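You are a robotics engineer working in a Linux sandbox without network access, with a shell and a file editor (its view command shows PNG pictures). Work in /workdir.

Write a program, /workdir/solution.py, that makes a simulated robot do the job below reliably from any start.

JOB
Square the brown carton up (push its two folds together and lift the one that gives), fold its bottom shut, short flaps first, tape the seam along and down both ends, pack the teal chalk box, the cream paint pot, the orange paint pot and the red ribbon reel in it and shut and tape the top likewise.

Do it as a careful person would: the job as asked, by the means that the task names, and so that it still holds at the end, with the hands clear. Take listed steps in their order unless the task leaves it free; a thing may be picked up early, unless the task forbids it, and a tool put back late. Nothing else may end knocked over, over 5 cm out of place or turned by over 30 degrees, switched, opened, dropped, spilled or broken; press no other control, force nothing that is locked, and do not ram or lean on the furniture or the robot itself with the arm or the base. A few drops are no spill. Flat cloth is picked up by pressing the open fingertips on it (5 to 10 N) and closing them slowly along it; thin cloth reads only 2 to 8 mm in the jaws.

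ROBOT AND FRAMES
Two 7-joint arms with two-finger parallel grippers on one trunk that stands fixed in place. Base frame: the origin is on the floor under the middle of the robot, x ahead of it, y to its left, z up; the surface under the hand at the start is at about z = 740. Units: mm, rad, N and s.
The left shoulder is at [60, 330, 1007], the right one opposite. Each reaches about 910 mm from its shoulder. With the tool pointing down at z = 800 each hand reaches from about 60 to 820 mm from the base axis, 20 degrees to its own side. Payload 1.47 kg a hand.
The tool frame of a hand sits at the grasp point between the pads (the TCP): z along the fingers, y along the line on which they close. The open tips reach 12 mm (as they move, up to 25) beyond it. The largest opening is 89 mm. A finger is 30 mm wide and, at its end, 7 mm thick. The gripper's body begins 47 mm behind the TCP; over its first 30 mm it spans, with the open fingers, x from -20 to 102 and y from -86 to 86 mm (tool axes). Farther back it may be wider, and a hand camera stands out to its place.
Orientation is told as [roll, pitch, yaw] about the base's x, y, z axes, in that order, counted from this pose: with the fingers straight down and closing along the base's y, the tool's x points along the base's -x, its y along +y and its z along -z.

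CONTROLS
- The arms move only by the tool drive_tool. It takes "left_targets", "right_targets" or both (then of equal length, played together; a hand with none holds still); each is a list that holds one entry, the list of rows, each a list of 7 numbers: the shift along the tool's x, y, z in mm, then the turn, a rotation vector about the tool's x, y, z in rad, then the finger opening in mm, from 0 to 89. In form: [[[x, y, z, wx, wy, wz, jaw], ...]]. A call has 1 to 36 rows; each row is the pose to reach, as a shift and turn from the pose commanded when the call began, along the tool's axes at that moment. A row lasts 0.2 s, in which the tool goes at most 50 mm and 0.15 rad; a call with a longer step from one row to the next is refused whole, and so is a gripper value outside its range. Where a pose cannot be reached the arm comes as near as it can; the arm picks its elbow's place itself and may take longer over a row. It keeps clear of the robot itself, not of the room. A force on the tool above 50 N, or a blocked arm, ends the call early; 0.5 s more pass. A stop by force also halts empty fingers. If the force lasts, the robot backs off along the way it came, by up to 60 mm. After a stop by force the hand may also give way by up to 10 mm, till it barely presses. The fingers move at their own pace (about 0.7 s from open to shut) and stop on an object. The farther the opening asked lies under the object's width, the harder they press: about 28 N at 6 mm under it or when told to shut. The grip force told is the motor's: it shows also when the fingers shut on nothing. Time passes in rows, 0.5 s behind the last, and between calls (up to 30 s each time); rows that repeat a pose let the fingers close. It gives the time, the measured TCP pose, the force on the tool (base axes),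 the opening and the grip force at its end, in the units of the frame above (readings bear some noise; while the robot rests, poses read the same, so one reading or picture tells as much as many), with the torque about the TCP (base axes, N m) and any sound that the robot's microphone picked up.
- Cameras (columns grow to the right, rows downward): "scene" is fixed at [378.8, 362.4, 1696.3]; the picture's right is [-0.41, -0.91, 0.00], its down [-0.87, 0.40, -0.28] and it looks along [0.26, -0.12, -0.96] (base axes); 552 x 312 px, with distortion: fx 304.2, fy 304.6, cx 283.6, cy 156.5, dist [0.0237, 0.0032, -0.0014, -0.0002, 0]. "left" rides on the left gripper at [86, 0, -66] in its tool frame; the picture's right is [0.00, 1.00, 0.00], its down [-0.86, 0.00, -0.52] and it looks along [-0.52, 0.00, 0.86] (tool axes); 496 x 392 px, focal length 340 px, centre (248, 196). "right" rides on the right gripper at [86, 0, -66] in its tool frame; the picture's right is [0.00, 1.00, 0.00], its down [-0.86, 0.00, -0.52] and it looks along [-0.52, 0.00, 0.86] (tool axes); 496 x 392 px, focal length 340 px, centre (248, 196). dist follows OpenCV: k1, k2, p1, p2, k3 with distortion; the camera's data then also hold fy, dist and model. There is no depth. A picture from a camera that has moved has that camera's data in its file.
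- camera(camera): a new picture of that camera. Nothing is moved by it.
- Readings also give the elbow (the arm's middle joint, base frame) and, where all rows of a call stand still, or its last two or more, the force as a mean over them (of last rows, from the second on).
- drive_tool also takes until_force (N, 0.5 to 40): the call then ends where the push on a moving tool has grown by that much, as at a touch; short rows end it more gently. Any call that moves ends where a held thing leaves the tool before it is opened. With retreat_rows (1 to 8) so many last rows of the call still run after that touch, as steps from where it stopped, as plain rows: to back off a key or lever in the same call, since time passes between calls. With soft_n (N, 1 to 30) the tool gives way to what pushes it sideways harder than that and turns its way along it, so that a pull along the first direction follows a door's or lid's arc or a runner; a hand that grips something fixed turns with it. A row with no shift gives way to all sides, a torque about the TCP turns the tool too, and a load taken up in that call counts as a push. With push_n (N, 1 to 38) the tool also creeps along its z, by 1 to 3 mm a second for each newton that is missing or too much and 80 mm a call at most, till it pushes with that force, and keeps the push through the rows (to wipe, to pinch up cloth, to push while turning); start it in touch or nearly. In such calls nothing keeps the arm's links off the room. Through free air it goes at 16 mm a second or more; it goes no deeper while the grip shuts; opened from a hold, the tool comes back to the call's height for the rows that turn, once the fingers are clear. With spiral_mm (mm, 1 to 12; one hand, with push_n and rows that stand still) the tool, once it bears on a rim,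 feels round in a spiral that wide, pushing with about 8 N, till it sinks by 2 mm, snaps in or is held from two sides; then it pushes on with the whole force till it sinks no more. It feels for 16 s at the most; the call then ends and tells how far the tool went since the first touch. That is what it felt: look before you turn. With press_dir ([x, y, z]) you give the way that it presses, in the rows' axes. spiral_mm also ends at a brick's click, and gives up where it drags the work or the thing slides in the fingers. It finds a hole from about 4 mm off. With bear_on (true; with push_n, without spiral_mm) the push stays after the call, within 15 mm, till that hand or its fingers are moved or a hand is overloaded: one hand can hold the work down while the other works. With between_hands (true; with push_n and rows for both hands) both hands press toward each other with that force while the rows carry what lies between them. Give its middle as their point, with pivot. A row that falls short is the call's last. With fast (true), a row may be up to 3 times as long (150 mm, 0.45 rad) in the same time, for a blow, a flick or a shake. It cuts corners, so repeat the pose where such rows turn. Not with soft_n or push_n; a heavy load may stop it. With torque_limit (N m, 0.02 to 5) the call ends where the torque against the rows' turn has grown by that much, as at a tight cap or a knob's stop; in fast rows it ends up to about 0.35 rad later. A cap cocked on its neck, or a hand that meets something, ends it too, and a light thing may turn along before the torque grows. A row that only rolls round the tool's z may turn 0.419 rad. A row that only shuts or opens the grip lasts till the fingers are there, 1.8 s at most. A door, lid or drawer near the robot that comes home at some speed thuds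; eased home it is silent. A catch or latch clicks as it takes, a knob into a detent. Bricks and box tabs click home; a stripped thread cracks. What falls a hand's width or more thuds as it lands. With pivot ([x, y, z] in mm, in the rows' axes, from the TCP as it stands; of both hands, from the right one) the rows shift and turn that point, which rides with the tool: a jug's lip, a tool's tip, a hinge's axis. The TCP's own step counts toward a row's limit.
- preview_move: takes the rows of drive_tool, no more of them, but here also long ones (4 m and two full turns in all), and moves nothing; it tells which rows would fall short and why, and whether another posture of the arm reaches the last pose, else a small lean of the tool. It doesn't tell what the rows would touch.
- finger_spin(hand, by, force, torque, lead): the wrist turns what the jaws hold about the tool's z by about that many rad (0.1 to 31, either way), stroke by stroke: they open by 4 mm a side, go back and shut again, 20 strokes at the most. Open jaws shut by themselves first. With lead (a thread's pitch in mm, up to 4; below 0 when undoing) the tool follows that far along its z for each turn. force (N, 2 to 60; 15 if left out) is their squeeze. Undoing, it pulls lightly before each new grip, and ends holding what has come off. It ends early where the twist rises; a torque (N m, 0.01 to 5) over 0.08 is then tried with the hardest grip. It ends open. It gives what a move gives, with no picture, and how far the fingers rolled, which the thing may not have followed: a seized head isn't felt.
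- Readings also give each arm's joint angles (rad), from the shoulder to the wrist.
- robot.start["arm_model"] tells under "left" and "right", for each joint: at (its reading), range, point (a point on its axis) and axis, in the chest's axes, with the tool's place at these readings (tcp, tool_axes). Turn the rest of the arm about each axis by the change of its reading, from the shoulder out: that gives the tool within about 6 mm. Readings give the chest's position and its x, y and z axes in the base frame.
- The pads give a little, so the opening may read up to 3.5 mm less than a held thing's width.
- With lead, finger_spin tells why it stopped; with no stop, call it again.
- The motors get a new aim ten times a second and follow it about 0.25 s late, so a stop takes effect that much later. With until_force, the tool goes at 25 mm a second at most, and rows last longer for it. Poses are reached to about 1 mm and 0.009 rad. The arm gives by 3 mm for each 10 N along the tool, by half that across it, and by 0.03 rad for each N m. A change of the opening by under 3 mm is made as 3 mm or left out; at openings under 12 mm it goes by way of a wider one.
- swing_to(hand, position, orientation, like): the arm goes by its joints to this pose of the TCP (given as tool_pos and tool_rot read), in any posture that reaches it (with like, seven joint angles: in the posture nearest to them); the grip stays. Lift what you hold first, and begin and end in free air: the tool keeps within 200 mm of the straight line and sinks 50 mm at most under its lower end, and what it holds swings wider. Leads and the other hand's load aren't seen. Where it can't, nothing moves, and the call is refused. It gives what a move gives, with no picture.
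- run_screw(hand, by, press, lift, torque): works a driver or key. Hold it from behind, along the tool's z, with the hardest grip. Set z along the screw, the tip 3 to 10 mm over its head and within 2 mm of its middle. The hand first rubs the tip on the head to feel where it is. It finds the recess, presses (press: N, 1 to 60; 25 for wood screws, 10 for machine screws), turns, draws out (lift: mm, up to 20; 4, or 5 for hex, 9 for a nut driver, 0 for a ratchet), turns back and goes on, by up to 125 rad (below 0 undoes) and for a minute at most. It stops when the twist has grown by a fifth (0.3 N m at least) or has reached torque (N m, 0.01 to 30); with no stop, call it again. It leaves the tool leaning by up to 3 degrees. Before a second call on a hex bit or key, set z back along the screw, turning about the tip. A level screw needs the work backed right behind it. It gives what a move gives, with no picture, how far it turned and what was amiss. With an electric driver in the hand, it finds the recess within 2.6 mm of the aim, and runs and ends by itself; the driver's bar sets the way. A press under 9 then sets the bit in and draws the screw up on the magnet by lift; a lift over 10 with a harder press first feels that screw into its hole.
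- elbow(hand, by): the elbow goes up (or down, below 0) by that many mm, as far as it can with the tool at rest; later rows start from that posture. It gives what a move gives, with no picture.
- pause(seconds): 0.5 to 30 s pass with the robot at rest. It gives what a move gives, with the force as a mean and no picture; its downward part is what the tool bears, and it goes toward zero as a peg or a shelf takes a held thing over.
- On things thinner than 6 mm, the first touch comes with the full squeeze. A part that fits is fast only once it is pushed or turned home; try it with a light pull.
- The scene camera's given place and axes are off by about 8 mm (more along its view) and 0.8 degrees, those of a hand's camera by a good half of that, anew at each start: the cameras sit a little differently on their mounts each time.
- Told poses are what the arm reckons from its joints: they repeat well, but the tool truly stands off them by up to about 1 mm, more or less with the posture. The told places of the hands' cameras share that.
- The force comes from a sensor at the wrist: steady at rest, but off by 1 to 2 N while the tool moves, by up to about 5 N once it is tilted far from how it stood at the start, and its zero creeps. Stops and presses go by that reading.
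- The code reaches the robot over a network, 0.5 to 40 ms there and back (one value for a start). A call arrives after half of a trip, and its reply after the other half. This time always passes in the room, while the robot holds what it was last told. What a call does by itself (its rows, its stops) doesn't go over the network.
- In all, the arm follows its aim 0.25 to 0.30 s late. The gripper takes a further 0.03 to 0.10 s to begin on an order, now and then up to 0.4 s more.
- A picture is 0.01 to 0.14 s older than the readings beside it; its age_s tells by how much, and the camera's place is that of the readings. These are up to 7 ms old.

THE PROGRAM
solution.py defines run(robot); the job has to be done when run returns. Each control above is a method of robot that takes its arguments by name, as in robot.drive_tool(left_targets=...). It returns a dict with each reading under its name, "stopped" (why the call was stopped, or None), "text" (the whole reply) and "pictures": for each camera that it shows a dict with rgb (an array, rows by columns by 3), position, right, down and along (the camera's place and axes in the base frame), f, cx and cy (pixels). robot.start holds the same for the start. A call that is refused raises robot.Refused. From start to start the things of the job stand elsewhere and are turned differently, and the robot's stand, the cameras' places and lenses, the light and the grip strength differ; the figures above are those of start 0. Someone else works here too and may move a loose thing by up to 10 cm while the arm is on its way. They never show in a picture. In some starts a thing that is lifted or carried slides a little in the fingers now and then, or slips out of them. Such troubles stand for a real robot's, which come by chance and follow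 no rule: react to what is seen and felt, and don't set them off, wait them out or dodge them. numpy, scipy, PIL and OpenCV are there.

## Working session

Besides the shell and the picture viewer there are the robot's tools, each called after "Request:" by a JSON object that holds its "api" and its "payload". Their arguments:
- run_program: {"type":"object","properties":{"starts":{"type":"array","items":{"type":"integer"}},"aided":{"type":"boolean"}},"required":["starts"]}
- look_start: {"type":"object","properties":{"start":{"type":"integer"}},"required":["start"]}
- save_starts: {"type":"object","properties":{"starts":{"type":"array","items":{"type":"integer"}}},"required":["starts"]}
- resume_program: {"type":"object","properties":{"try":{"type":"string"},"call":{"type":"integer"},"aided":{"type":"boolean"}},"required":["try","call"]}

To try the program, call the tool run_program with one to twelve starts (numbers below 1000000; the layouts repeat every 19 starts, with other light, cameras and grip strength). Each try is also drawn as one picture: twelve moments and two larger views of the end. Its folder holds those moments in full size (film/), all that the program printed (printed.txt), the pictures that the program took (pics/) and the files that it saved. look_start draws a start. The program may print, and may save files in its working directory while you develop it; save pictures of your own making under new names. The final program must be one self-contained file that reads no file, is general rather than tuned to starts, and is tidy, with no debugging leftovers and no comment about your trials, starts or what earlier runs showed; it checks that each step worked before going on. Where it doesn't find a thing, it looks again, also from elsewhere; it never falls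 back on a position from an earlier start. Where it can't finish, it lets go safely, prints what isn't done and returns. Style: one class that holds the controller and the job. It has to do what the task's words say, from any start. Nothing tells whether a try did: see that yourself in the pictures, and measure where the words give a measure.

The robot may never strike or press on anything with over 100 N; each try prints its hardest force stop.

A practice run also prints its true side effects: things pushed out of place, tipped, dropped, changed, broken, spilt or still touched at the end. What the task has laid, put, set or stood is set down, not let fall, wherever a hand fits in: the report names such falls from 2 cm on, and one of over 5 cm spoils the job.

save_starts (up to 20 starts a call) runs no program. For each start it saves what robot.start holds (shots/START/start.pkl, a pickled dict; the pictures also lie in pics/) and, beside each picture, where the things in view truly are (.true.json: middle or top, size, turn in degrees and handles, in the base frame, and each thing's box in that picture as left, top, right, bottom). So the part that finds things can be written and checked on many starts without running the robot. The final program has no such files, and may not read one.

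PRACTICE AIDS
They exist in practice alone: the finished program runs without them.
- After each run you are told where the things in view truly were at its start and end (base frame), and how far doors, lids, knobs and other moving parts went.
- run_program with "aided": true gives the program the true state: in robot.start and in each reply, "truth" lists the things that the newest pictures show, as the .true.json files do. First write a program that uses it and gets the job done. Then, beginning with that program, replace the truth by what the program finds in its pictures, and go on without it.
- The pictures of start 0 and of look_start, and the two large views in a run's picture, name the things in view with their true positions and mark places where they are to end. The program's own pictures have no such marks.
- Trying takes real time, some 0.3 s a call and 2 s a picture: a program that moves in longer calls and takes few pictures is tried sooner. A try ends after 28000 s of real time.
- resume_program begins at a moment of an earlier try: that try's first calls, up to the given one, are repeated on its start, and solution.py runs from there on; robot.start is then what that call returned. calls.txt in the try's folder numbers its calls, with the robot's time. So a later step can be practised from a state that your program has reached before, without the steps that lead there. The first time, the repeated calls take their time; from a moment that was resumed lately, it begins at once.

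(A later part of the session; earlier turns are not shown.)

```bash
cd /workdir && cat src/e_square.py src/f_flaps.py
```

```text
    # Squaring the carton up

    @staticmethod
    def fold_ways(values, height=0.0):
        """Both hands just outside the two folds of the lying tube."""
        middle, u, _ = axes(values, height)
        half = u * (LENGTH / 2 + WIDTH / 2 * cos(values[3]) + 5)
        rise = Z * WIDTH * (sin(values[3]) - sin(FLAT))
        return palm(middle - half, -u, 5), palm(middle + half + rise, u, 15, camera=-1)

    @staticmethod
    def palms(middle, yaw, half, pitch):
        """Both hands on the sides of something, with the fingers raised by pitch from straight down towards yaw."""
        forth = along(yaw) * sin(pitch) - Z * cos(pitch)
        return tuple(palm(middle + out * half, out, 24, forth) for out in (along(yaw + 90), along(yaw - 90)))

    def place_for_blank(self):
        """The place nearest to the blank where there is room to open it and to stand it up."""
        def option(place):
            middle, u, v = axes(place)
            leaning = [(*(middle + u * (SLIDE - 189 - rise) + v * b + Z * rise), 1)
                       for rise in (20, 55) for b in range(-120, 121, 20)]
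            ways = zip(self.fold_ways((*place, FLAT)),
                       self.palms(middle + u * (SLIDE - 75) + Z * 78, place[2] + 90, 140, 55))
            away = np.linalg.norm(place - self.carton[:3])
            cost = (away > 0) * 5 + away / 60 + abs(place[2] + 90) / 6 + abs(place[1] - 50) / 60
            return place, cost, [self.rim_balls(place, 372, 248), leaning], dict(zip(HANDS, ways))

        nearest = max(self.front + 118, 420)
        places = [vec(*place) for place in itertools.product(
            np.arange(nearest, max(nearest + 1, 601), 20), range(-40, 161, 15), range(-104, -75, 7))]
        fine = np.array(list(itertools.product(range(-12, 13, 6), range(-8, 9, 4), range(-4, 5, 2))))
        places = list(self.choose(map(option, places), self.obstacles())[0] + fine)
        if abs(self.carton[2] + 90) < 19 and nearest - 15 < self.carton[0] < 615:
            places.append(self.carton[:3])
        return self.choose(map(option, places), self.obstacles())[0]

    def drag_route(self, goal):
        """Places that the blank passes on its way to a goal, turning where there is room."""
        def option(pivot):
            stops = np.array([self.carton[:3], (*pivot, self.carton[2]), (*pivot, goal[2]), goal])
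            route = [a + (b - a) * part for a, b in zip(stops, stops[1:]) for part in np.arange(1, 9) / 8]
            length = np.linalg.norm(np.diff(stops[:, :2], axis=0), axis=1).sum()
            return route, length / 50, [self.rim_balls(place, 372, 248) for place in route[3:]], {}

        pivots = [goal[:2] + (dx, dy) for dx in range(-60, 41, 20) for dy in range(-80, 81, 20)]
        return self.choose([option(pivot) for pivot in pivots if pivot[0] > self.front + 85], self.obstacles())[0]

    def drag_blank(self, goal):
        """Slides the blank towards a place under the fingertips of both hands."""
        swing = np.clip(wrap(goal[2] - self.carton[2]), -90, 90)
        route = self.drag_route(vec(*goal[:2], self.carton[2] + swing))

        def tips(place, heights):
            yaw = place[2] - self.carton[2] - swing / 2
            return tuple((vec(*place[:2], height) + along(yaw + side) * 95, tool(yaw), 0)
                         for side, height in zip((90, -90), heights))

        above = TABLE + tip_reach(0) + 20 + WIDTH * sin(self.carton[3])
        self.ensure(self.fly(1000, **dict(zip(HANDS, tips(self.carton, (above, above))))), "the blank can't be reached")
        zero = {hand: self.force(hand) for hand in HANDS}
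        if all(self.touch(hand, -Z * 22, 3) for hand in HANDS):
            for hand in HANDS:
                self.press(hand, -Z, 6.5, 0.25, zero[hand])
            heights = [self.aim[hand][0][2] for hand in HANDS]
            self.move_both(*(tips(place, heights) for place in route), step=10, spin=0.06)
            self.carton[:3] = route[-1]
        self.rise(40)

    def rise(self, by):
        self.move_both([raised(self.aim[hand], by) for hand in HANDS], step=20)

    def take_folds(self):
        """Sets the fingertips against the two folds; returns the points where they touch, or None."""
        views = self.look(1000, **dict(zip(HANDS, self.fold_ways(self.carton, 130))))
        values = self.locate(lying_tube, [self.carton], (10, 10, 4, 1), views, span=0, least=0.5)
        if values is None or np.linalg.norm(values - self.carton) > 12:
            return None
        u = along(self.carton[2])
        self.move_both(self.fold_ways(self.carton, 30), self.fold_ways(self.carton, 12), step=20)
        for hand, way, corner, clear in zip(HANDS, self.fold_ways(self.carton), (3.3, 9.8), (0.5, 2.0)):
            if hand == 'left' or self.carton[3] < FLAT + 2:
                if not self.touch(hand, -Z * 19, 3) or self.aim[hand][0][2] > way[0][2] + corner + 4:
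                    return None
                self.shift(hand, Z * clear)
            else:
                self.shift(hand, -Z * 2.5)
        self.shift('left', u * 5, step=3)
        if not self.touch('right', -u * 25, 4 if self.carton[3] < 15 else 1.5):
            return None
        return [self.aim[hand][0] + self.aim[hand][1] @ vec(side * FINGER_EDGE, 0, tip_reach(60))
                for hand, side in zip(HANDS, (-1, 1))]

    def open_tube(self, left, right, slide):
        """Pushes the folds together and lifts the right one until the walls stand upright."""
        u, start = along(self.carton[2]), max(FLAT, self.carton[3])
        hinge = right - (u * cos(start) + Z * sin(start)) * WIDTH

        def squeezing(angle, preload, tilt, slid):
            lift = 30 * (sin(tilt) - sin(5))
            angle -= math.degrees(math.asin(lift / LENGTH))
            low = left + u * slid * slide + Z * lift
            high = hinge + u * slid * slide + (u * cos(angle) + Z * sin(angle)) * WIDTH - Z * min(2, angle / 20)
            inward = unit(high - low) * preload
            return palm(low + inward * (1, 1, 0), -u, tilt), palm(high - inward, u, 15, camera=-1)

        stages = [(6, 13, 5, 0), (10, 11, 5, 0), (15, 8, 5, 0), (20, 6, 5, 0), (30, 4, 5, 0),
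                  (45, 2, 5, 0.18), (60, 1, 5, 0.45), (75, 1, 9, 0.82), (88, 1, 15, 1)]
        stages = [stage for stage in stages if stage[0] > start]
        stages = [(start, stages[0][1], 5, 0)] * 3 + stages
        if not self.move_both(*(squeezing(*stage) for stage in stages), step=5, spin=0.04):
            return False
        return self.move('right', palm(hinge + u * (slide + 7) + Z * 144.5, u, 15, camera=-1), step=3)

    def bend_past_square(self, corner):
        """The left hand takes over on the upper wall and leans the tube over, so that it springs back to square."""
        u = along(self.carton[2])
        landing = (vec(*corner[:2], TABLE + WIDTH + 2 * CARD + tip_reach(0)) + u * 38, tool(self.carton[2] + 180), 0)
        start = self.aim['left'][0]
        self.move('left', (start - u * 12 - Z * 3, None, 64), (start - u * 28 + Z * 60,), (start - u * 28 + Z * 185,),
                  raised(landing, 20), step=20, rest=4)
        zero = self.force('left')
        self.move('left', raised(landing, -2), step=5, rest=3)
        if not self.press('left', -Z, 11, 0.3, zero, 1.5):
            return
        start = self.aim['right'][0]
        self.move('right', (start + u * 20 + Z * 5, None, 66), (start + u * 40 + Z * 60,), step=10)

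        def arc(first, angles):
            return [(self.aim['left'][0] + (u * (cos(a) - cos(first)) + Z * (sin(a) - sin(first))) * WIDTH,)
                    for a in angles]

        self.move('left', *arc(87, range(89, 142, 2)), step=6, rest=4, push_n=11)
        self.sync()
        self.shift('left', Z * 2)
        self.move('left', *arc(135, range(132, 94, -3)), step=8)
        self.shift('left', Z * 25, step=5)

    def square_up(self):
        for _ in range(10):
            if 74 < self.carton[3] < 108:
                return
            flat = self.carton[3] < 12
            goal = self.place_for_blank() if flat else self.carton[:3]
            guesses = [self.carton]
            if not np.array_equal(goal, self.carton[:3]):
                self.drag_blank(goal)
            else:
                slide = SLIDE if flat else 0.0
                folds = self.take_folds()
                if folds and self.open_tube(*folds, slide):
                    u = along(self.carton[2])
                    self.bend_past_square(folds[0] + u * slide)
                    guesses = [(*(folds[0] + u * (slide + 105 + 75 * cos(corner)))[:2], self.carton[2], corner)
                               for corner in (82, 60, 40, 20, FLAT)]
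                self.rise(50)
            self.find_carton(lying_tube, *guesses, spread=(20, 20, 8, 10 if len(guesses) > 1 or not flat else 0.5))
        raise Unfinished("the carton didn't open")

    # Turning the carton

    def place_for_carton(self):
        """The place with room for folding, taping, turning over and packing."""
        seat = (GUN_GRIP - X * 4, tool(0, 45))

        def option(place):
            floor, u, _ = axes(place)
            ring = [(*(floor + along(a) * 138 + Z * 10), 2) for a in range(0, 360, 10)]
            roll = [(*(floor + u * (198 + 45 * cos(a)) + along(place[2] + 90) * b + Z * (147 + 45 * sin(a))), 9)
                    for a in (-90, -60, -30, 0, 30) for b in (-16, 16)]
            palms = zip(self.palms(floor + Z * 124, 0, 135, -35), self.palms(floor + Z * 124, place[2], 100, 55),
                        self.palms(floor + Z * 113, TUMBLE_YAW, 100, -35), self.palms(floor + Z * 51, TUMBLE_YAW, 100, -35))
            ways = dict(zip(HANDS, map(list, palms)))
            ways['left'] += [self.packing_way(name, (*place[:2], TUMBLE_YAW)) for name in GOODS]
            ways['right'] += [gun_pose(seat, floor + u * s + Z * (level + h), u, slope) for level in (103, 175)
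                              for s, h, slope in ((137, 30, 88), (120, -62, 88), (-134, -12, 34), (-120, -55, 34))]
            cost = abs(place[0] - 510) / 25 + abs(place[1] - 45) / 25 + abs(place[2] + 25) / 3
            return place, cost, [ring, roll], ways

        nearest = max(self.front + 110, 440)
        places = itertools.product(np.arange(nearest, max(nearest + 1, 571), 15), range(-30, 121, 15), (-25, -35))
        return self.choose([option(vec(*place)) for place in places], self.obstacles())[0]

    def roll_over(self, start, end, half, height, clear=22.0):
        """Takes the carton between both hands and tips its far side down; start and end are (x, y, z, yaw)."""
        def holding(at, pitch, gap):
            return self.palms(at[:3], at[3], half + gap, pitch)

        up, side = vec(0, 0, 1, 0), along(start[3] + 90)
        self.ensure(self.fly(1050, **dict(zip(HANDS, holding(start + up * 150, 20, clear + 8)))), "the carton can't be reached")
        self.ensure(self.move_both(holding(start + up * 50, 55, clear), holding(start, 55, clear), rest=3),
                    "the hands didn't get beside the carton")
        zero = self.force('left') - self.force('right')
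        self.move_both(holding(start, 55, 2), step=6)
        gap, squeeze = -1.0, 0.0
        while squeeze < 7.5 and gap > -11:
            gap -= np.clip((9 - squeeze) * 0.8, 1, 3)
            self.move_both(holding(start, 55, gap), step=2, rest=3)
            squeeze = (self.force('left') - self.force('right') - zero) @ side / 2
        if squeeze > 5:
            high = [vec(*at[:2], TABLE + height, at[3]) for at in (start, end)]
            turning = [holding(high[0] + (high[1] - high[0]) * k / 18, 55 - 5 * k, gap) for k in range(19)]
            self.ensure(self.move_both(*turning, holding(end + up * 5, -35, gap), step=12, spin=0.09),
                        "the carton couldn't be turned over")
            self.move_both(holding(end, -35, gap), holding(end, -35, 3), step=2)
            self.move_both(holding(end, -35, 22), holding(end + up * 120, 0, 35), step=15)
        else:
            self.move_both(holding(start, 55, clear), holding(start + up * 150, 20, clear + 8), step=15)
        return squeeze > 5

    def stand_up(self):
        """Stands the tube on its top flaps, bottom up."""
        self.station = self.place_for_carton()
        for _ in range(3):
            x, y, yaw, corner = self.carton
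            if self.roll_over(vec(x, y, TABLE + CARD + sin(corner) * WIDTH / 2, yaw + 90),
                              vec(*self.station[:2], TABLE + WAIST[standing_tube], 0), 113.5, 155,
                              18 + WIDTH / 2 * abs(cos(corner))):
                self.find_carton(standing_tube, (*self.station[:2], -90, 90, 0, 0))
                return
            self.find_carton(lying_tube, self.carton)
        raise Unfinished("the carton couldn't be stood up")

    def turn_over(self):
        """Tips the carton onto its far end and from there onto its taped bottom."""
        on_end = vec(*self.station[:2], TUMBLE_YAW)
        upright = vec(*on_end, 90, 0, 0)
        for before, after, height, shape, goal in ((124, 113.5, 180, carton_on_end, on_end),
                                                   (113.5, 51.5, 175, upright_carton, upright)):
            for _ in range(3):
                if self.roll_over(vec(*self.carton[:2], TABLE + before, self.carton[2]),
                                  vec(*goal[:2], TABLE + after, goal[2]), 78.5, height):
                    break
                self.find_carton(self.shape, self.carton)
            else:
                raise Unfinished("the carton couldn't be turned over")
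            self.find_carton(shape, goal)

    def bring_to_station(self):
        """Leads the carton by one of its long flaps to its place."""
        def pinching(place, opening):
            point, _, v = axes(place, WAIST[self.shape] + 124)
            return point - v * 76.75, tool(place[2]), opening

        for _ in range(3):
            start = self.carton[:3]
            if np.linalg.norm(start[:2] - self.station[:2]) < 14 and abs(start[2] - self.station[2]) < 5:
                return
            self.park('left')
            self.fly(1060, right=raised(pinching(start, 36), 45))
            if self.move('right', pinching(start, 36), step=5, until_force=4):
                self.grip('right', 0)
                self.move('right', *(pinching(start + (self.station - start) * k / 8, 0) for k in range(1, 9)),
                          step=10, spin=0.06)
                self.grip('right', 30)
                start = self.station
            self.shift('right', Z * 60, step=15)
            self.find_carton(self.shape, (*start, *self.carton[3:]))
        raise Unfinished("the carton couldn't be brought to its place")

    # Folding the flaps

    def crease_short_flaps(self):
        """Bends both short flaps well in at once, so that they keep the open tube square."""
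        waist, u, _ = axes(self.carton, WAIST[self.shape])

        def folding(fold, off=0.0, lift=0.0):
            return tuple(on_flap(waist + out * LENGTH / 2 + Z * (44.5 + lift), out, fold, 55 - fold / 15,
                                 palm_frame(out, 20 - fold / 15), 60, off) for out in (-u, u))

        self.ensure(self.fly(1060, **dict(zip(HANDS, folding(0, 10, 40)))), "the short flaps can't be reached")
        self.move_both(folding(0, 10), step=15)
        self.move_both(*(folding(fold) for fold in np.arange(0, 136, 7.5)), step=6, rest=2)
        self.move_both(*(folding(fold) for fold in range(120, 59, -15)), folding(60, 0, 60), step=10)
        self.find_carton(self.shape, (*self.carton[:4], 62, 0))
        self.ensure(self.carton[4] > 35, "the short flaps didn't fold")

    def fold_flaps(self):
        """Folds the short flaps and holds them down while the long ones are folded over them."""
        top, u, v = axes(self.carton, WAIST[self.shape] + HEIGHT / 2)
        yaw = self.carton[2]

        def far_short(fold, lever, off=0.0, lift=0.0):
            """The left hand's far finger draws the flap in; its near finger ends on the other short flap."""
            rotation = tool(yaw - 90, 10)
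            point = (top + u * LENGTH / 2 + v * 30 + Z * (lift - CARD) + (Z * cos(fold) - u * sin(fold)) * lever
                     + (u * cos(fold) + Z * sin(fold)) * (CARD + off))
            return point - u * 44.5 - rotation @ vec(-15, 0, tip_reach(89)), rotation, 89

        def near_short(fold, lever, off=0.0, lift=0.0):
            hinge = top - u * LENGTH / 2 - v * 15 + Z * (lift - CARD)
            return on_flap(hinge, -u, fold, lever, turn(u, 10) @ palm_frame(-u, 30), 0, off)

        def right_long(fold, lever, off=0.0, lift=0.0):
            return on_flap(top - v * WIDTH / 2 - u * 80 + Z * lift, -v, fold, lever, palm_frame(-v, 30), 0, off)

        def left_long(fold, lever, off=0.0, lift=0.0):
            rotation = frame(-Z * cos(30) - v * sin(30), u)
            return on_flap(top + v * WIDTH / 2 - u * 80 + Z * lift, v, fold, lever, rotation, 0, off)

        self.ensure(self.fly(1060, left=far_short(0, 68, 10, 50), right=near_short(0, 60, 15, 50)),
                    "the short flaps can't be reached")
        self.move_both((far_short(0, 68, 10), near_short(0, 60, 12)), step=15)
        stages = ((0, 68, 0, 60), (8, 66, 10, 56), (16, 64, 22, 52), (26, 63, 36, 48), (38, 62, 52, 44),
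                  (50, 62, 68, 42), (62, 63, 84, 40), (78, 64, 94, 40), (93, 65, 96, 40))
        self.move_both(*((far_short(*stage[:2]), near_short(*stage[2:])) for stage in stages), step=5)
        self.move('right', near_short(96, 40, 30), near_short(96, 20, 100), right_long(0, 68, 25, 60),
                  right_long(0, 68, 12), step=25)
        spiral = ((0, 68), (8, 65), (16, 62), (24, 59), (32, 56), (42, 53), (52, 51), (62, 50), (75, 50), (91, 50))
        self.move('right', *(right_long(*stage) for stage in spiral[:-2]), step=5)
        self.move('left', far_short(93, 65, 0, 40), (far_short(93, 65, 0, 110)[0] + v * 30,), step=20)
        self.move('right', *(right_long(*stage) for stage in spiral[-2:]), step=5)
        self.move('left', left_long(0, 68, 25, 60), left_long(0, 68, 12))
        self.move('left', *(left_long(*stage) for stage in spiral), step=5, rest=2)
        self.move_both(*((left_long(*stage), right_long(*stage))
                         for stage in ((70, 50), (45, 50), (30, 50, 10), (30, 50, 30, 60))), step=10)

    def shut(self):
        for _ in range(3):
            self.bring_to_station()
            self.fold_flaps()
            self.find_carton(self.shape, (*self.carton[:3], 90, 86, 42), spread=(15, 15, 6, 2, 3, 10))
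            if self.carton[5] > 28:
                return
        raise Unfinished("the flaps didn't fold")

    def hold_flaps(self):
        """Closes the left hand's fingers on both long flaps until they lie flat, and presses on them."""
        top, u, _ = axes(self.carton, WAIST[self.shape] + HEIGHT / 2)
        rotation = tool(self.carton[2], 25)

        def closing(fold):
            opening = min(89.0, WIDTH - 2 * (58 * sin(fold) - CARD * cos(fold)))
            point = top - u * 80 + Z * (58 * cos(fold) + CARD * sin(fold))
            return point - rotation @ vec(-15, 0, tip_reach(opening)), rotation, opening

        self.ensure(self.fly(1080, left=(*raised(closing(40), 40)[:2], 89)), "the long flaps can't be reached")
        zero = self.force('left')
        self.move('left', (*closing(40)[:2], 89), step=10)
        self.move('left', *(closing(fold) for fold in range(42, 91, 4)), step=4)
        self.press('left', -Z, 16, 0.5, zero)
```

```bash
cd /workdir && cat src/g_tape.py src/h_pack.py; cat dev/mkdev.sh dev/lg.sh; ls dev; cat dev/t10.py
```

```text
    # Taping

    def gun_ways(self):
        """The hand on the lying gun's handle, with the handle lifted, and with the gun stood on its nose."""
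        place = self.places['gun']
        middle, _, v = axes(place, GUN_HEIGHT)
        grip, nose = (middle + turn(Z, place[2]) @ point for point in (GUN_GRIP, NOSE))
        lifted = grip + Z * (turn(v, 27) @ (grip - nose) + nose - grip)[2]
        nose = lifted - turn(v, 27) @ (grip - nose)
        tipping = [(nose + turn(v, 27 + more) @ (grip - middle - turn(Z, place[2]) @ NOSE), tool(place[2], 20 - more), 0)
                   for more in range(5, 36, 5)]
        return (grip, tool(place[2], 20), 20), (lifted, tool(place[2], 20), 20), tipping

    def measure_seat(self):
        """Sees how the gun sits in the fingers."""
        position, rotation = self.pose('right')

        def seat(values):
            return vec(*values[:3]), turn(Z, values[4]) @ turn(X, values[5]) @ tool(0, values[3])

        def shape(values):
            point, facing = seat(values)
            return placed(GUN, position - rotation @ facing.T @ point, rotation @ facing.T)

        views = [self.view('right')]
        fits = [self.fit(shape, (GUN_GRIP[0] - back, GUN_GRIP[1], 0, 45, 0, 0), (10, 1, 5, 5, 1, 1), views, (30, 16, 8, 4))
                for back in (2, 14)]
        values, share = max(fits, key=lambda pair: pair[1])
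        self.seat = seat(values)
        return share > 0.5

    def take_gun(self):
        for _ in range(5):
            grip, lifted, tipping = self.gun_ways()
            views = self.look(1060, right=(grip[0] + Z * 130, grip[1], 89))
            place = self.spot_gun(views)
            if place is None or np.linalg.norm(place - self.places['gun']) > 15:
                self.find('gun')
                continue
            self.places['gun'] = place
            grip, lifted, tipping = self.gun_ways()
            self.move('right', (grip[0] + Z * 50, grip[1], 46), step=20)
            if self.move('right', grip[:2], step=4, until_force=6):
                self.grip('right', 20)
                if 17 < self.width('right') < 26:
                    self.move('right', lifted, step=6)
                    self.grip('right', 0)
                    if self.width('right') > 15:
                        self.held['right'] = ('tape gun', self.width('right'))
                        self.move('right', *tipping, step=10, spin=0.05)
                        self.fly(pace=0.5, right=raised(self.aim['right'], 60))
                        return
            self.grip('right', 46)
            self.shift('right', Z * 80, step=15)
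            self.find('gun')
        raise Unfinished("the tape gun couldn't be picked up")

    def put_gun_back(self):
        grip, lifted, tipping = self.gun_ways()
        self.fly(990, 0.6, right=raised(tipping[-1], 25))
        self.move('right', *tipping[::-1], (lifted[0] - Z * 8, lifted[1]), step=6, spin=0.05)
        self.held.pop('right')
        self.grip('right', 20)
        self.move('right', grip, step=6)
        self.grip('right', 46)
        self.shift('right', Z * 100, step=20)

    def lay_tape(self):
        """Rolls tape up the far wall, along the seam and down the near wall, and cuts it there."""
        top, u, v = axes(self.carton, WAIST[self.shape] + HEIGHT / 2 + CARD)

        def roller(s, h, slope, aside=0.0):
            return gun_pose(self.seat, top + u * s + v * aside + Z * h, u, slope)

        def roll(*ways, step=8, spin=0.08):
            self.ensure(self.move('right', *ways, step=step, spin=spin, rest=3), "the tape gun didn't get along")
            return self.force('right') - zero

        def wall_press(side, h, slope, s, give):
            for _ in range(5):
                missing = 5.2 - side * roll(roller(side * s, h, slope), step=4) @ u
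                if abs(missing) < 0.3:
                    break
                s -= np.clip(missing * give, -7, 7)
            return s

        self.ensure(self.fly(1000, 0.6, right=roller(137, 30, 88, -170)), "the tape gun can't be brought to the carton")
        self.ensure(self.measure_seat(), "the tape gun doesn't sit in the hand as it should")
        self.hold_flaps()
        zero = self.force('right')
        roll(roller(137, 30, 88), roller(137, -62, 88), step=15)
        zero = self.force('right')
        s = wall_press(1, -62, 88, 118, 2.3)
        roll(roller(s, -8, 88))
        roll(*(roller(s + ds, h, 88) for ds, h in ((0.5, 0.6), (1.5, 4), (2.2, 7), (1.3, 9), (-1.4, 10.5), (-5.5, 11))), step=4)
        level = 14.5
        for s, slope in ((103, 88), (103, 88), (80, 86), (55, 84), (20, 70), (-30, 60), (-70, 55), (-108, 50)):
            give = 0.45 + 2.1 * cos(slope + 9) ** 2
            level += (roll(roller(s, level - 7.5 * give, slope))[2] - 7.5) * give
            if s == 55:
                start = self.aim['left'][0]
                self.move('left', (start + Z * 30,), (start + Z * 60 + v * 170,), step=25)
        rotation = frame(-Z * cos(20) - v * sin(20), u)
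        corner = (top + v * 45 + u * 30 - rotation @ vec(0, -9, tip_reach(0)), rotation, 0)
        self.move('left', raised(corner, 60), raised(corner, 6), step=20, rest=3)
        self.press('left', -Z, 15, 0.4, self.force('left'), 6)
        roll(roller(-112, 24, 50), roller(-132, 14, 36), roller(-134, -12, 34), step=6, spin=0.05)
        zero = self.force('right')
        s = wall_press(-1, -12, 34, 121.5, 1.4)
        for h in (-30, -55):
            s -= (5.2 + roll(roller(-s, h, 34)) @ u) * 1.4
        self.heard = []
        for slope in range(38, 71, 4):
            roll(roller(-s, -55, slope))
            if any('snap' in sound for sound in self.heard):
                break
        roll(roller(-160, -45, slope), roller(-170, 40, slope), step=15)
        self.shift('left', Z * 60, step=20)
        self.park('left')
        self.move('right', roller(-170, 40, slope, -170), step=20)

    def tape_shows(self, views):
        """Whether the pictures show tape along the seam and down both ends."""
        top, u, _ = axes(self.carton, WAIST[self.shape] + HEIGHT / 2 + CARD)
        stretches = [[top + u * s for s in range(-100, 101, 10)]]
        stretches += [[top + u * s - Z * h for h in range(10, 41, 5)] for s in (-114, 114)]
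        return [max(np.mean(self.sample(self.likeness(view, 'orange'), self.project(view, np.array(points)), 0) > 0.65)
                    for view in views) for points in stretches]

    def tape(self):
        self.park('left')
        self.take_gun()
        self.lay_tape()
        self.put_gun_back()
        views = self.find_carton(self.shape, (*self.carton[:3], 90, 90, 90), spread=(15, 15, 6, 2, 1, 5))
        self.tape_shows(views)

    # Packing

    @staticmethod
    def packing_way(name, place):
        """The hand where it lets go of one of the goods in the carton."""
        grip, lean, offset, yaw, floor, opening = PACKING[name]
        point, u, _ = axes(place, floor + grip)
        return point + u * offset, tool(place[2] + yaw, lean), opening

    def grasp_for(self, name):
        """The way point for gripping one of the goods with most room, and that room."""
        _, length, width, _ = GOODS[name]
        place, (grip, lean) = self.places[name], PACKING[name][:2]
        options = []
        for yaw in (place[2], place[2] + 180) if length > width else range(0, 360, 10):
            way = (axes(place, grip)[0], tool(yaw, lean), width + 18)
            options.append((way, abs(wrap(yaw)) / 45, [], {'left': [way, raised(way, 110)]}))
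        return self.choose(options, self.obstacles(name) + [(*self.carton[:3], 116, 81, 0, 920)])

    def pick(self, name):
        width = GOODS[name][2]
        for _ in range(5):
            way, _ = self.grasp_for(name)
            place = self.spot(name, self.look(1000, left=(way[0] + Z * 110, way[1], 89)))
            if place is None or np.linalg.norm((place - self.places[name])[:2]) > 12:
                self.find(name)
                continue
            self.places[name] = place
            way, _ = self.grasp_for(name)
            self.fly(left=raised(way, 50))
            if self.move('left', way, step=5, until_force=5):
                self.grip('left', 0)
                if abs(self.width('left') - width) < 6:
                    self.held['left'] = (name, self.width('left'))
                    return
                self.grip('left', way[2])
            self.shift('left', Z * 80, step=15)
            self.find(name)
        raise Unfinished(f"the {name} couldn't be picked up")

    def put_in(self, name):
        way = self.packing_way(name, self.carton)
        self.ensure(self.fly(990, 0.8, left=(vec(*way[0][:2], 985), way[1], 0)), f"the {name} can't be brought over the carton")
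        self.move('left', (way[0] + Z * 8,), step=10, until_force=5)
        self.touch('left', -Z * 16, 2.5)
        self.held.pop('left')
        self.grip('left', way[2])
        self.move('left', (vec(*way[0][:2], 985),), step=15)
        del self.places[name]

    def pack(self):
        self.park('right')
        for name in GOODS:
            self.pick(name)
            self.put_in(name)
        self.find_carton(self.shape, self.carton)

    # The whole job

    def let_go(self):
        """Sets down what the hands hold and takes them clear."""
        if 'right' in self.held:
            self.put_gun_back()
        self.rise(60)

    def work(self):
        steps = [('finding the things', self.survey), ('squaring the carton up', self.square_up),
                 ('standing it up', self.stand_up), ('creasing the short flaps', self.crease_short_flaps),
                 ('shutting the bottom', self.shut), ('taping the bottom', self.tape),
                 ('turning it over', self.turn_over), ('packing', self.pack),
                 ('shutting the top', self.shut), ('taping the top', self.tape)]
        for index, (_, step) in enumerate(steps):
            try:
                step()
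            except (Unfinished, self.robot.Refused) as trouble:
                print(f'Stopped: {trouble}. Not done: ' + ', '.join(name for name, _ in steps[index:]) + '.')
                self.let_go()
                return
        self.park(*HANDS)


def run(robot):
    CartonJob(robot).work()
#!/bin/bash
# mkdev.sh 'python body of run(robot)'
cd /workdir; for f in src/*.py; do cat $f; done > solution.py; cat dev/hook.py >> solution.py
python3 - "$1" <<'P' >> solution.py
import sys
print('def run(robot):'); print('    try:')
for l in sys.argv[1].split('\n'): print('        '+l)
print('    except Exception: log(traceback.format_exc()[-900:]); raise')
P
python3 -m py_compile solution.py
#!/bin/bash
cd /workdir; d=$(ls -d runs/* | tail -1); echo $d; cut -c1-${1:-250} $d/log.txt; tail -5 $d/printed.txt | cut -c1-250
base.py
c1.py
col.py
e1.py
e10.py
e11.py
e12.py
e13.py
e14.py
e15.py
e16.py
e17.py
e18.py
e19.py
e2.py
e20.py
e21.py
e22.py
e23.py
e24.py
e25.py
e26.py
e27.py
e3.py
e4.py
e5.py
e6.py
e7.py
e8.py
e9.py
hook.py
lg.sh
mk.sh
mkdev.sh
mont.py
mv.sh
off.py
pk.py
shut.py
t1.py
t10.py
t2.py
t3.py
t4.py
t5.py
t6.py
t7.py
t8.py
t9.py
vis.py
from off import *
np.set_printoptions(precision=2)
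j=job(1)
def rd(n): return pickle.load(open(f'/workdir/runs/052_start1/v_{n}.pkl','rb'))[2]
def follow(h,q,rows,W):
    for p,R,_ in rows:
        for it in range(3):
            at,fa,pts,dirs=j.forward(h,q)
            e=np.r_[(p-at)/300,fa@rotation_between(fa,R)]; J=np.vstack([np.cross(dirs,at-pts).T/300,dirs.T]); E=J.T*W[:,None]
            q=q+E@np.linalg.solve(J@E+1e-5*np.eye(6),e)
    return q
import glob,os
print([os.path.basename(f)[2:6] for f in sorted(glob.glob('/workdir/runs/052_start1/v_*.pkl'))][:22])
for h,a,b,ht in (('left','005l','008l',1080),('left','008l','010l',0),('left','010l','012l',1080),('left','012l','014l',1080),('left','035l','038l',1000),('left','066l','069l',1000),('right','014l','016r',1080),('right','016r','018r',0),('right','018r','020r',1080),('right','020r','022r',1080),('right','035l','038l',1000)):
    A,B=rd(a),rd(b); j.now=B; goal=(*j.pose(h),89); qb=j.joints(h); j.now=A; j.sync(); qa=j.joints(h)
    rows=j.flight(h,goal,ht,1)
    print(h,a,qa,'\n  real ',qb,'\n  model',follow(h,qa,rows,np.ones(7)))
```

```bash
cd /workdir && cat dev/hook.py dev/off.py dev/t7.py dev/pk.py
```

```text
import builtins, pickle, time, sys, traceback
np.set_printoptions(precision=1, suppress=True, linewidth=200)
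def log(*a):
    with open('log.txt', 'a') as f: builtins.print(*a, file=f)
def caller():
    f = sys._getframe(2); out = []
    while f and len(out) < 2:
        n = f.f_code.co_name
        if n not in ('play', 'move', 'move_both', 'shift', 'note', 'fly', 'look', 'wrapped', 'touch', 'press', 'grip', '<listcomp>', '<genexpr>', 'roll'): out.append(n)
        f = f.f_back
    return '<'.join(out)
I = lambda v: np.round(v).astype(int)
class Dev(CartonJob):
    verbose = ()
    def __init__(s, robot):
        s.n = 0; s.truth = {}; s.lt = []; s.np = 0
        s.keep(robot.start)
        super().__init__(robot)
    def keep(s, rep):
        s.lt = rep.get('truth') or []
        for t in s.lt: s.truth[t['name']] = t
    def note(s, rep):
        s.n += 1; s.keep(rep); who = caller()
        if rep.get('stopped') and 'as much as was asked' not in rep['stopped']: log('  #%d STOP' % s.n, who, rep['stopped'][:90])
        for l in rep['text'].split('\n'):
            if 'out of reach' in l: log('  #%d SHORT' % s.n, who, l[:5], l[l.find('row'):][:130])
        for k in rep:
            if 'hardest' in k and rep[k] != s.__dict__.get('hard'): s.hard = rep[k]; log('  #%d >>' % s.n, who, k, rep[k], I(vec(*rep['left_elbow'])), I(vec(*rep['right_elbow'])))
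        r = super().note(rep)
        if s.side:
            m = s.side + 10 - (s.arm_balls('left', s.joints('left')) @ vec(0, 1, 0, 1)).max()
            if m < 15: log('  #%d WALL %.0f' % (s.n, m), who, I(s.joints('left') * 10), I(s.pose('left')[0]))
        if 'straighten' in who: s.swings = s.__dict__.get('swings', 0) + 1
        big = max(np.linalg.norm(s.force(h)) for h in HANDS) > 32
        if big or any(v in who for v in s.verbose) or (rep.get('heard') and 'rip' not in rep['heard']):
            log('  #%d' % s.n, who[:12], 'S' if rep['stopped'] else '', *['%s%s F%s w%.0f' % (h[0], I(s.pose(h)[0]), s.force(h), s.width(h)) for h in HANDS], rep.get('heard') or '', s.cs())
        return r
    def cs(s):
        T = {t['name']: t for t in s.lt}; c = T.get('brown carton')
        a = ' '.join('%s%s=%.0f' % (n[13], {'bott': 'B', 'top ': 'T', 'wall': 'W'}[n.split(' ', 3)[3][:4]], t['now']) for n, t in sorted(T.items()) if 'now' in t and n.startswith('brown carton') and abs(t['now']) >= 1 and 'back wall' not in n and 'right wall' not in n)
        return ('C%s y%d t%d ' % (I(c['centre']), c['yaw'], c['tilt']) if c else '') + a
    def view(s, hand):
        rep = s.robot.camera(camera=hand); s.n += 1; s.keep(rep); p = rep['pictures'][hand]
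        pickle.dump((dict(p), s.lt, {k: v for k, v in s.now.items() if k.startswith(('left', 'right'))}, s.mount, s.grey), open('v_%03d%s.pkl' % (s.n, hand[0]), 'wb'))
        return s.develop(hand, p)
    def fit(s, shape, *a, **k):
        r = super().fit(shape, *a, **k); s.share = r[1]; s.__dict__.setdefault('shares', []).append(round(float(r[1]), 2)); return r
    def locate(s, *a, **k):
        s.shares = []; return super().locate(*a, **k)
    def state(s):
        pickle.dump({k: (v.__name__ if k == 'shape' and v else v) for k, v in s.__dict__.items() if k not in ('robot', 'now', 'lt', 'truth')}, open('s_%03d.pkl' % s.n, 'wb'))
def spy(name, show):
    inner = getattr(CartonJob, name)
    def wrapped(s, *a, **k):
        try: r = inner(s, *a, **k)
        except Exception as e:
            if not getattr(e, 'told', 0): log('#%d' % s.n, name, 'RAISED', repr(e), s.cs()); e.told = 1
            raise
        log('#%d' % s.n, name, *show(s, r, *a)); s.state(); return r
    setattr(Dev, name, wrapped)
def thing(s, name):
    t = s.truth.get('red tape gun' if name == 'gun' else name)
    return (I(t['centre']), t.get('yaw'), t.get('tilt')) if t else None
def err(s, name):
    t = s.truth.get('red tape gun' if name == 'gun' else name); p = s.places.get(name)
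    return None if t is None or p is None else '%s%s' % (name[:3], I(np.r_[p[:2] - t['centre'][:2], wrap(2 * (p[2] - t['yaw'])) / 2 if name[:3] in ('gun', 'tea') else 0]))
def seat_truth(s):
    g = [t for t in s.lt if t['name'] == 'red tape gun']
    if not g: return None
    p, R = s.pose('right'); c = R.T @ (vec(*g[0]['centre']) - p); h = R.T @ (vec(*g[0]['handles'][0]) - p); d = c - h
    ga = math.degrees(math.atan2(d[2], d[0])); RG = tool(0, ga)
    return '%.1f %s' % (ga, (-RG @ c + vec(-93.8, -17, 0) - RG @ h) / 2)
spy('survey', lambda s, r: (s.carton, s.front, s.side, s.leaflet, *[err(s, n) for n in s.places]))
spy('find_carton', lambda s, r, *a: (s.shape.__name__, s.carton, s.shares, s.cs()))
spy('place_for_blank', lambda s, r: (r,))
spy('place_for_carton', lambda s, r: (r,))
spy('take_folds', lambda s, r: (r and (r[1] - r[0]) @ along(s.carton[2]), '%.2f' % s.share))
spy('roll_over', lambda s, r, *a: (r,))
spy('find', lambda s, r, n: (n, r, err(s, n)))
spy('take_gun', lambda s, r: (s.places['gun'], seat_truth(s)))
spy('measure_seat', lambda s, r: (s.seat[0], '%.1f' % math.degrees(math.atan2(s.seat[1][0, 2], -s.seat[1][2, 2])), '%.2f' % s.share, 'true', seat_truth(s)))
spy('put_gun_back', lambda s, r: (thing(s, 'gun'),))
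spy('tape_shows', lambda s, r, *a: (np.round(r, 2).tolist(),))
spy('pick', lambda s, r, n: (n, s.width('left'), I(s.joints('left') * 10)))
spy('put_in', lambda s, r, n: (n, thing(s, n), s.cs()))
for n in ('fold_flaps', 'hold_flaps', 'lay_tape'): spy(n, lambda s, r: (s.cs(),))
def restore(j, path):
    d = pickle.load(open(path, 'rb')); d['shape'] = globals().get(d['shape']); j.__dict__.update(d)
# offline harness
import sys,pickle,time,types,glob
sys.path.insert(0,'/workdir/dev')
import numpy as np
np.set_printoptions(precision=1,suppress=True,linewidth=200)
src=''.join(open(f).read()+'\n\n' for f in sorted(glob.glob('/workdir/src/*.py')))
exec(compile(src,'all','exec'),globals())
open('/tmp/all.py','w').write(src)
def job(i):
    r=types.SimpleNamespace(start=pickle.load(open(f'/workdir/sv/{i}/start.pkl','rb'))); j=CartonJob(r)
    j.V={}
    for n in ('L1','R1','L2','R2','L3','R3'):
        p=pickle.load(open(f'/workdir/sv/{i}/v_{n}.pkl','rb'))[0]; j.V[n]=j.develop('left' if n[0]=='L' else 'right',p); j.V[n]['rgb']=p['rgb']
    j.T=pickle.load(open(f'/workdir/sv/{i}/truth.pkl','rb')); return j
def true_blank(T):
    loc={'front bottom flap':(0,-86),'front top flap':(0,86),'back bottom flap':(150,-86),'back top flap':(150,86),'back wall':(150,0),'left wall':(-35,0),'left bottom flap':(-35,-82),'left top flap':(-35,82)}
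    P=[(loc[k],T['brown carton '+k]['centre'][:2]) for k in loc if 'brown carton '+k in T]
    a=np.array([complex(*p[0]) for p in P])-75; b=np.array([complex(*p[1]) for p in P])
    r=np.vdot(a-a.mean(),b-b.mean()); r/=abs(r); c=b.mean()-r*a.mean(); return vec(c.real,c.imag,np.degrees(np.angle(r)))
def draw(j,view,bodies,sc=2,reach=3):
    im=cv2.resize(view['rgb'][:,:,::-1],None,fx=sc,fy=sc,interpolation=cv2.INTER_CUBIC)
    for c,m in j.outline(view,bodies):
        for p in m[:,5:7]: cv2.circle(im,tuple(np.round((p+.5)*sc-.5).astype(int).tolist()),1,(255,0,0),-1)
    for p in j.edges(view,bodies,reach)[0][:,5:7]: im[min(int((p[1]+.5)*sc),im.shape[0]-1),min(int((p[0]+.5)*sc),im.shape[1]-1)]=(0,255,0)
    return im
def mont(ims,cols):
    h=max(i.shape[0] for i in ims); w=max(i.shape[1] for i in ims); M=np.zeros((h*((len(ims)+cols-1)//cols),w*cols,3),np.uint8)
    for k,i in enumerate(ims): M[k//cols*h:k//cols*h+i.shape[0],k%cols*w:k%cols*w+i.shape[1]]=i if i.ndim==3 else i[...,None]
    cv2.imwrite('/workdir/pics/m.png',M)
def cal(i):
    import os
    j=job(i); V=j.V; f=f'/workdir/sv/{i}/cal.pkl'
    if os.path.exists(f): j.mount,j.blank=pickle.load(open(f,'rb')); return j
    a,q=j.fit(flat_blank,true_blank(j.T),(50,50,20),[V['L1'],V['R1']],(20,12,6))
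    j.blank,q2=j.fit(flat_blank,a,(50,50,20),list(V.values()),(8,5,3,3),calibrate=True)
    pickle.dump((j.mount,j.blank),open(f,'wb')); return j
from off import *
for i in range(19):
    j=job(i); r=pickle.load(open(f'/workdir/sv/{i}/room.pkl','rb'))
    j.front,j.side,j.leaflet,j.carton,j.places=r['front'],r['side'],r['leaflet'],vec(*r['blank']),r['places']
    ch=j.choose; out=[]
    def c2(o,b,**k):
        v=ch(o,b,**k); out.append(round(v[1])); return v
    j.choose=c2
    t=time.time(); g=j.place_for_blank(); t1=time.time()
    rt=j.drag_route(g) if np.linalg.norm(g-j.carton)>8 else None; t2=time.time()
    st=j.place_for_carton(); t3=time.time()
    b=j.carton; j.carton=vec(*st[:2],-5); G=[]
    for n in GOODS:
        w,_=j.grasp_for(n); G.append(round(heading(w[1][:,0]))); j.places={k:v for k,v in j.places.items() if k!=n}
    print(i,b.round(),g.round(),None if rt is None else rt[7][:2].round(),'st',st,out,G,'%.1f %.1f %.1f %.1f'%(t1-t,t2-t1,t3-t2,time.time()-t3))
import sys,pickle,cv2,numpy as np
# pk.py cols scale files...
cols=int(sys.argv[1]); sc=float(sys.argv[2]); ims=[]
for f in sys.argv[3:]:
    im=pickle.load(open(f,'rb'))[0]['rgb'][:,:,::-1]; im=cv2.resize(im,None,fx=sc,fy=sc,interpolation=cv2.INTER_AREA if sc<1 else cv2.INTER_CUBIC).copy()
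    cv2.putText(im,f.split('/')[-2][-7:]+' '+f.split('/')[-1][2:-4],(3,14),0,.5,(0,255,255),1); ims.append(im)
h=max(i.shape[0] for i in ims); w=max(i.shape[1] for i in ims); M=np.zeros((h*((len(ims)+cols-1)//cols),w*cols,3),np.uint8)
for k,i in enumerate(ims): M[k//cols*h:k//cols*h+i.shape[0],k%cols*w:k%cols*w+i.shape[1]]=i
cv2.imwrite('/workdir/pics/m.png',M)
```

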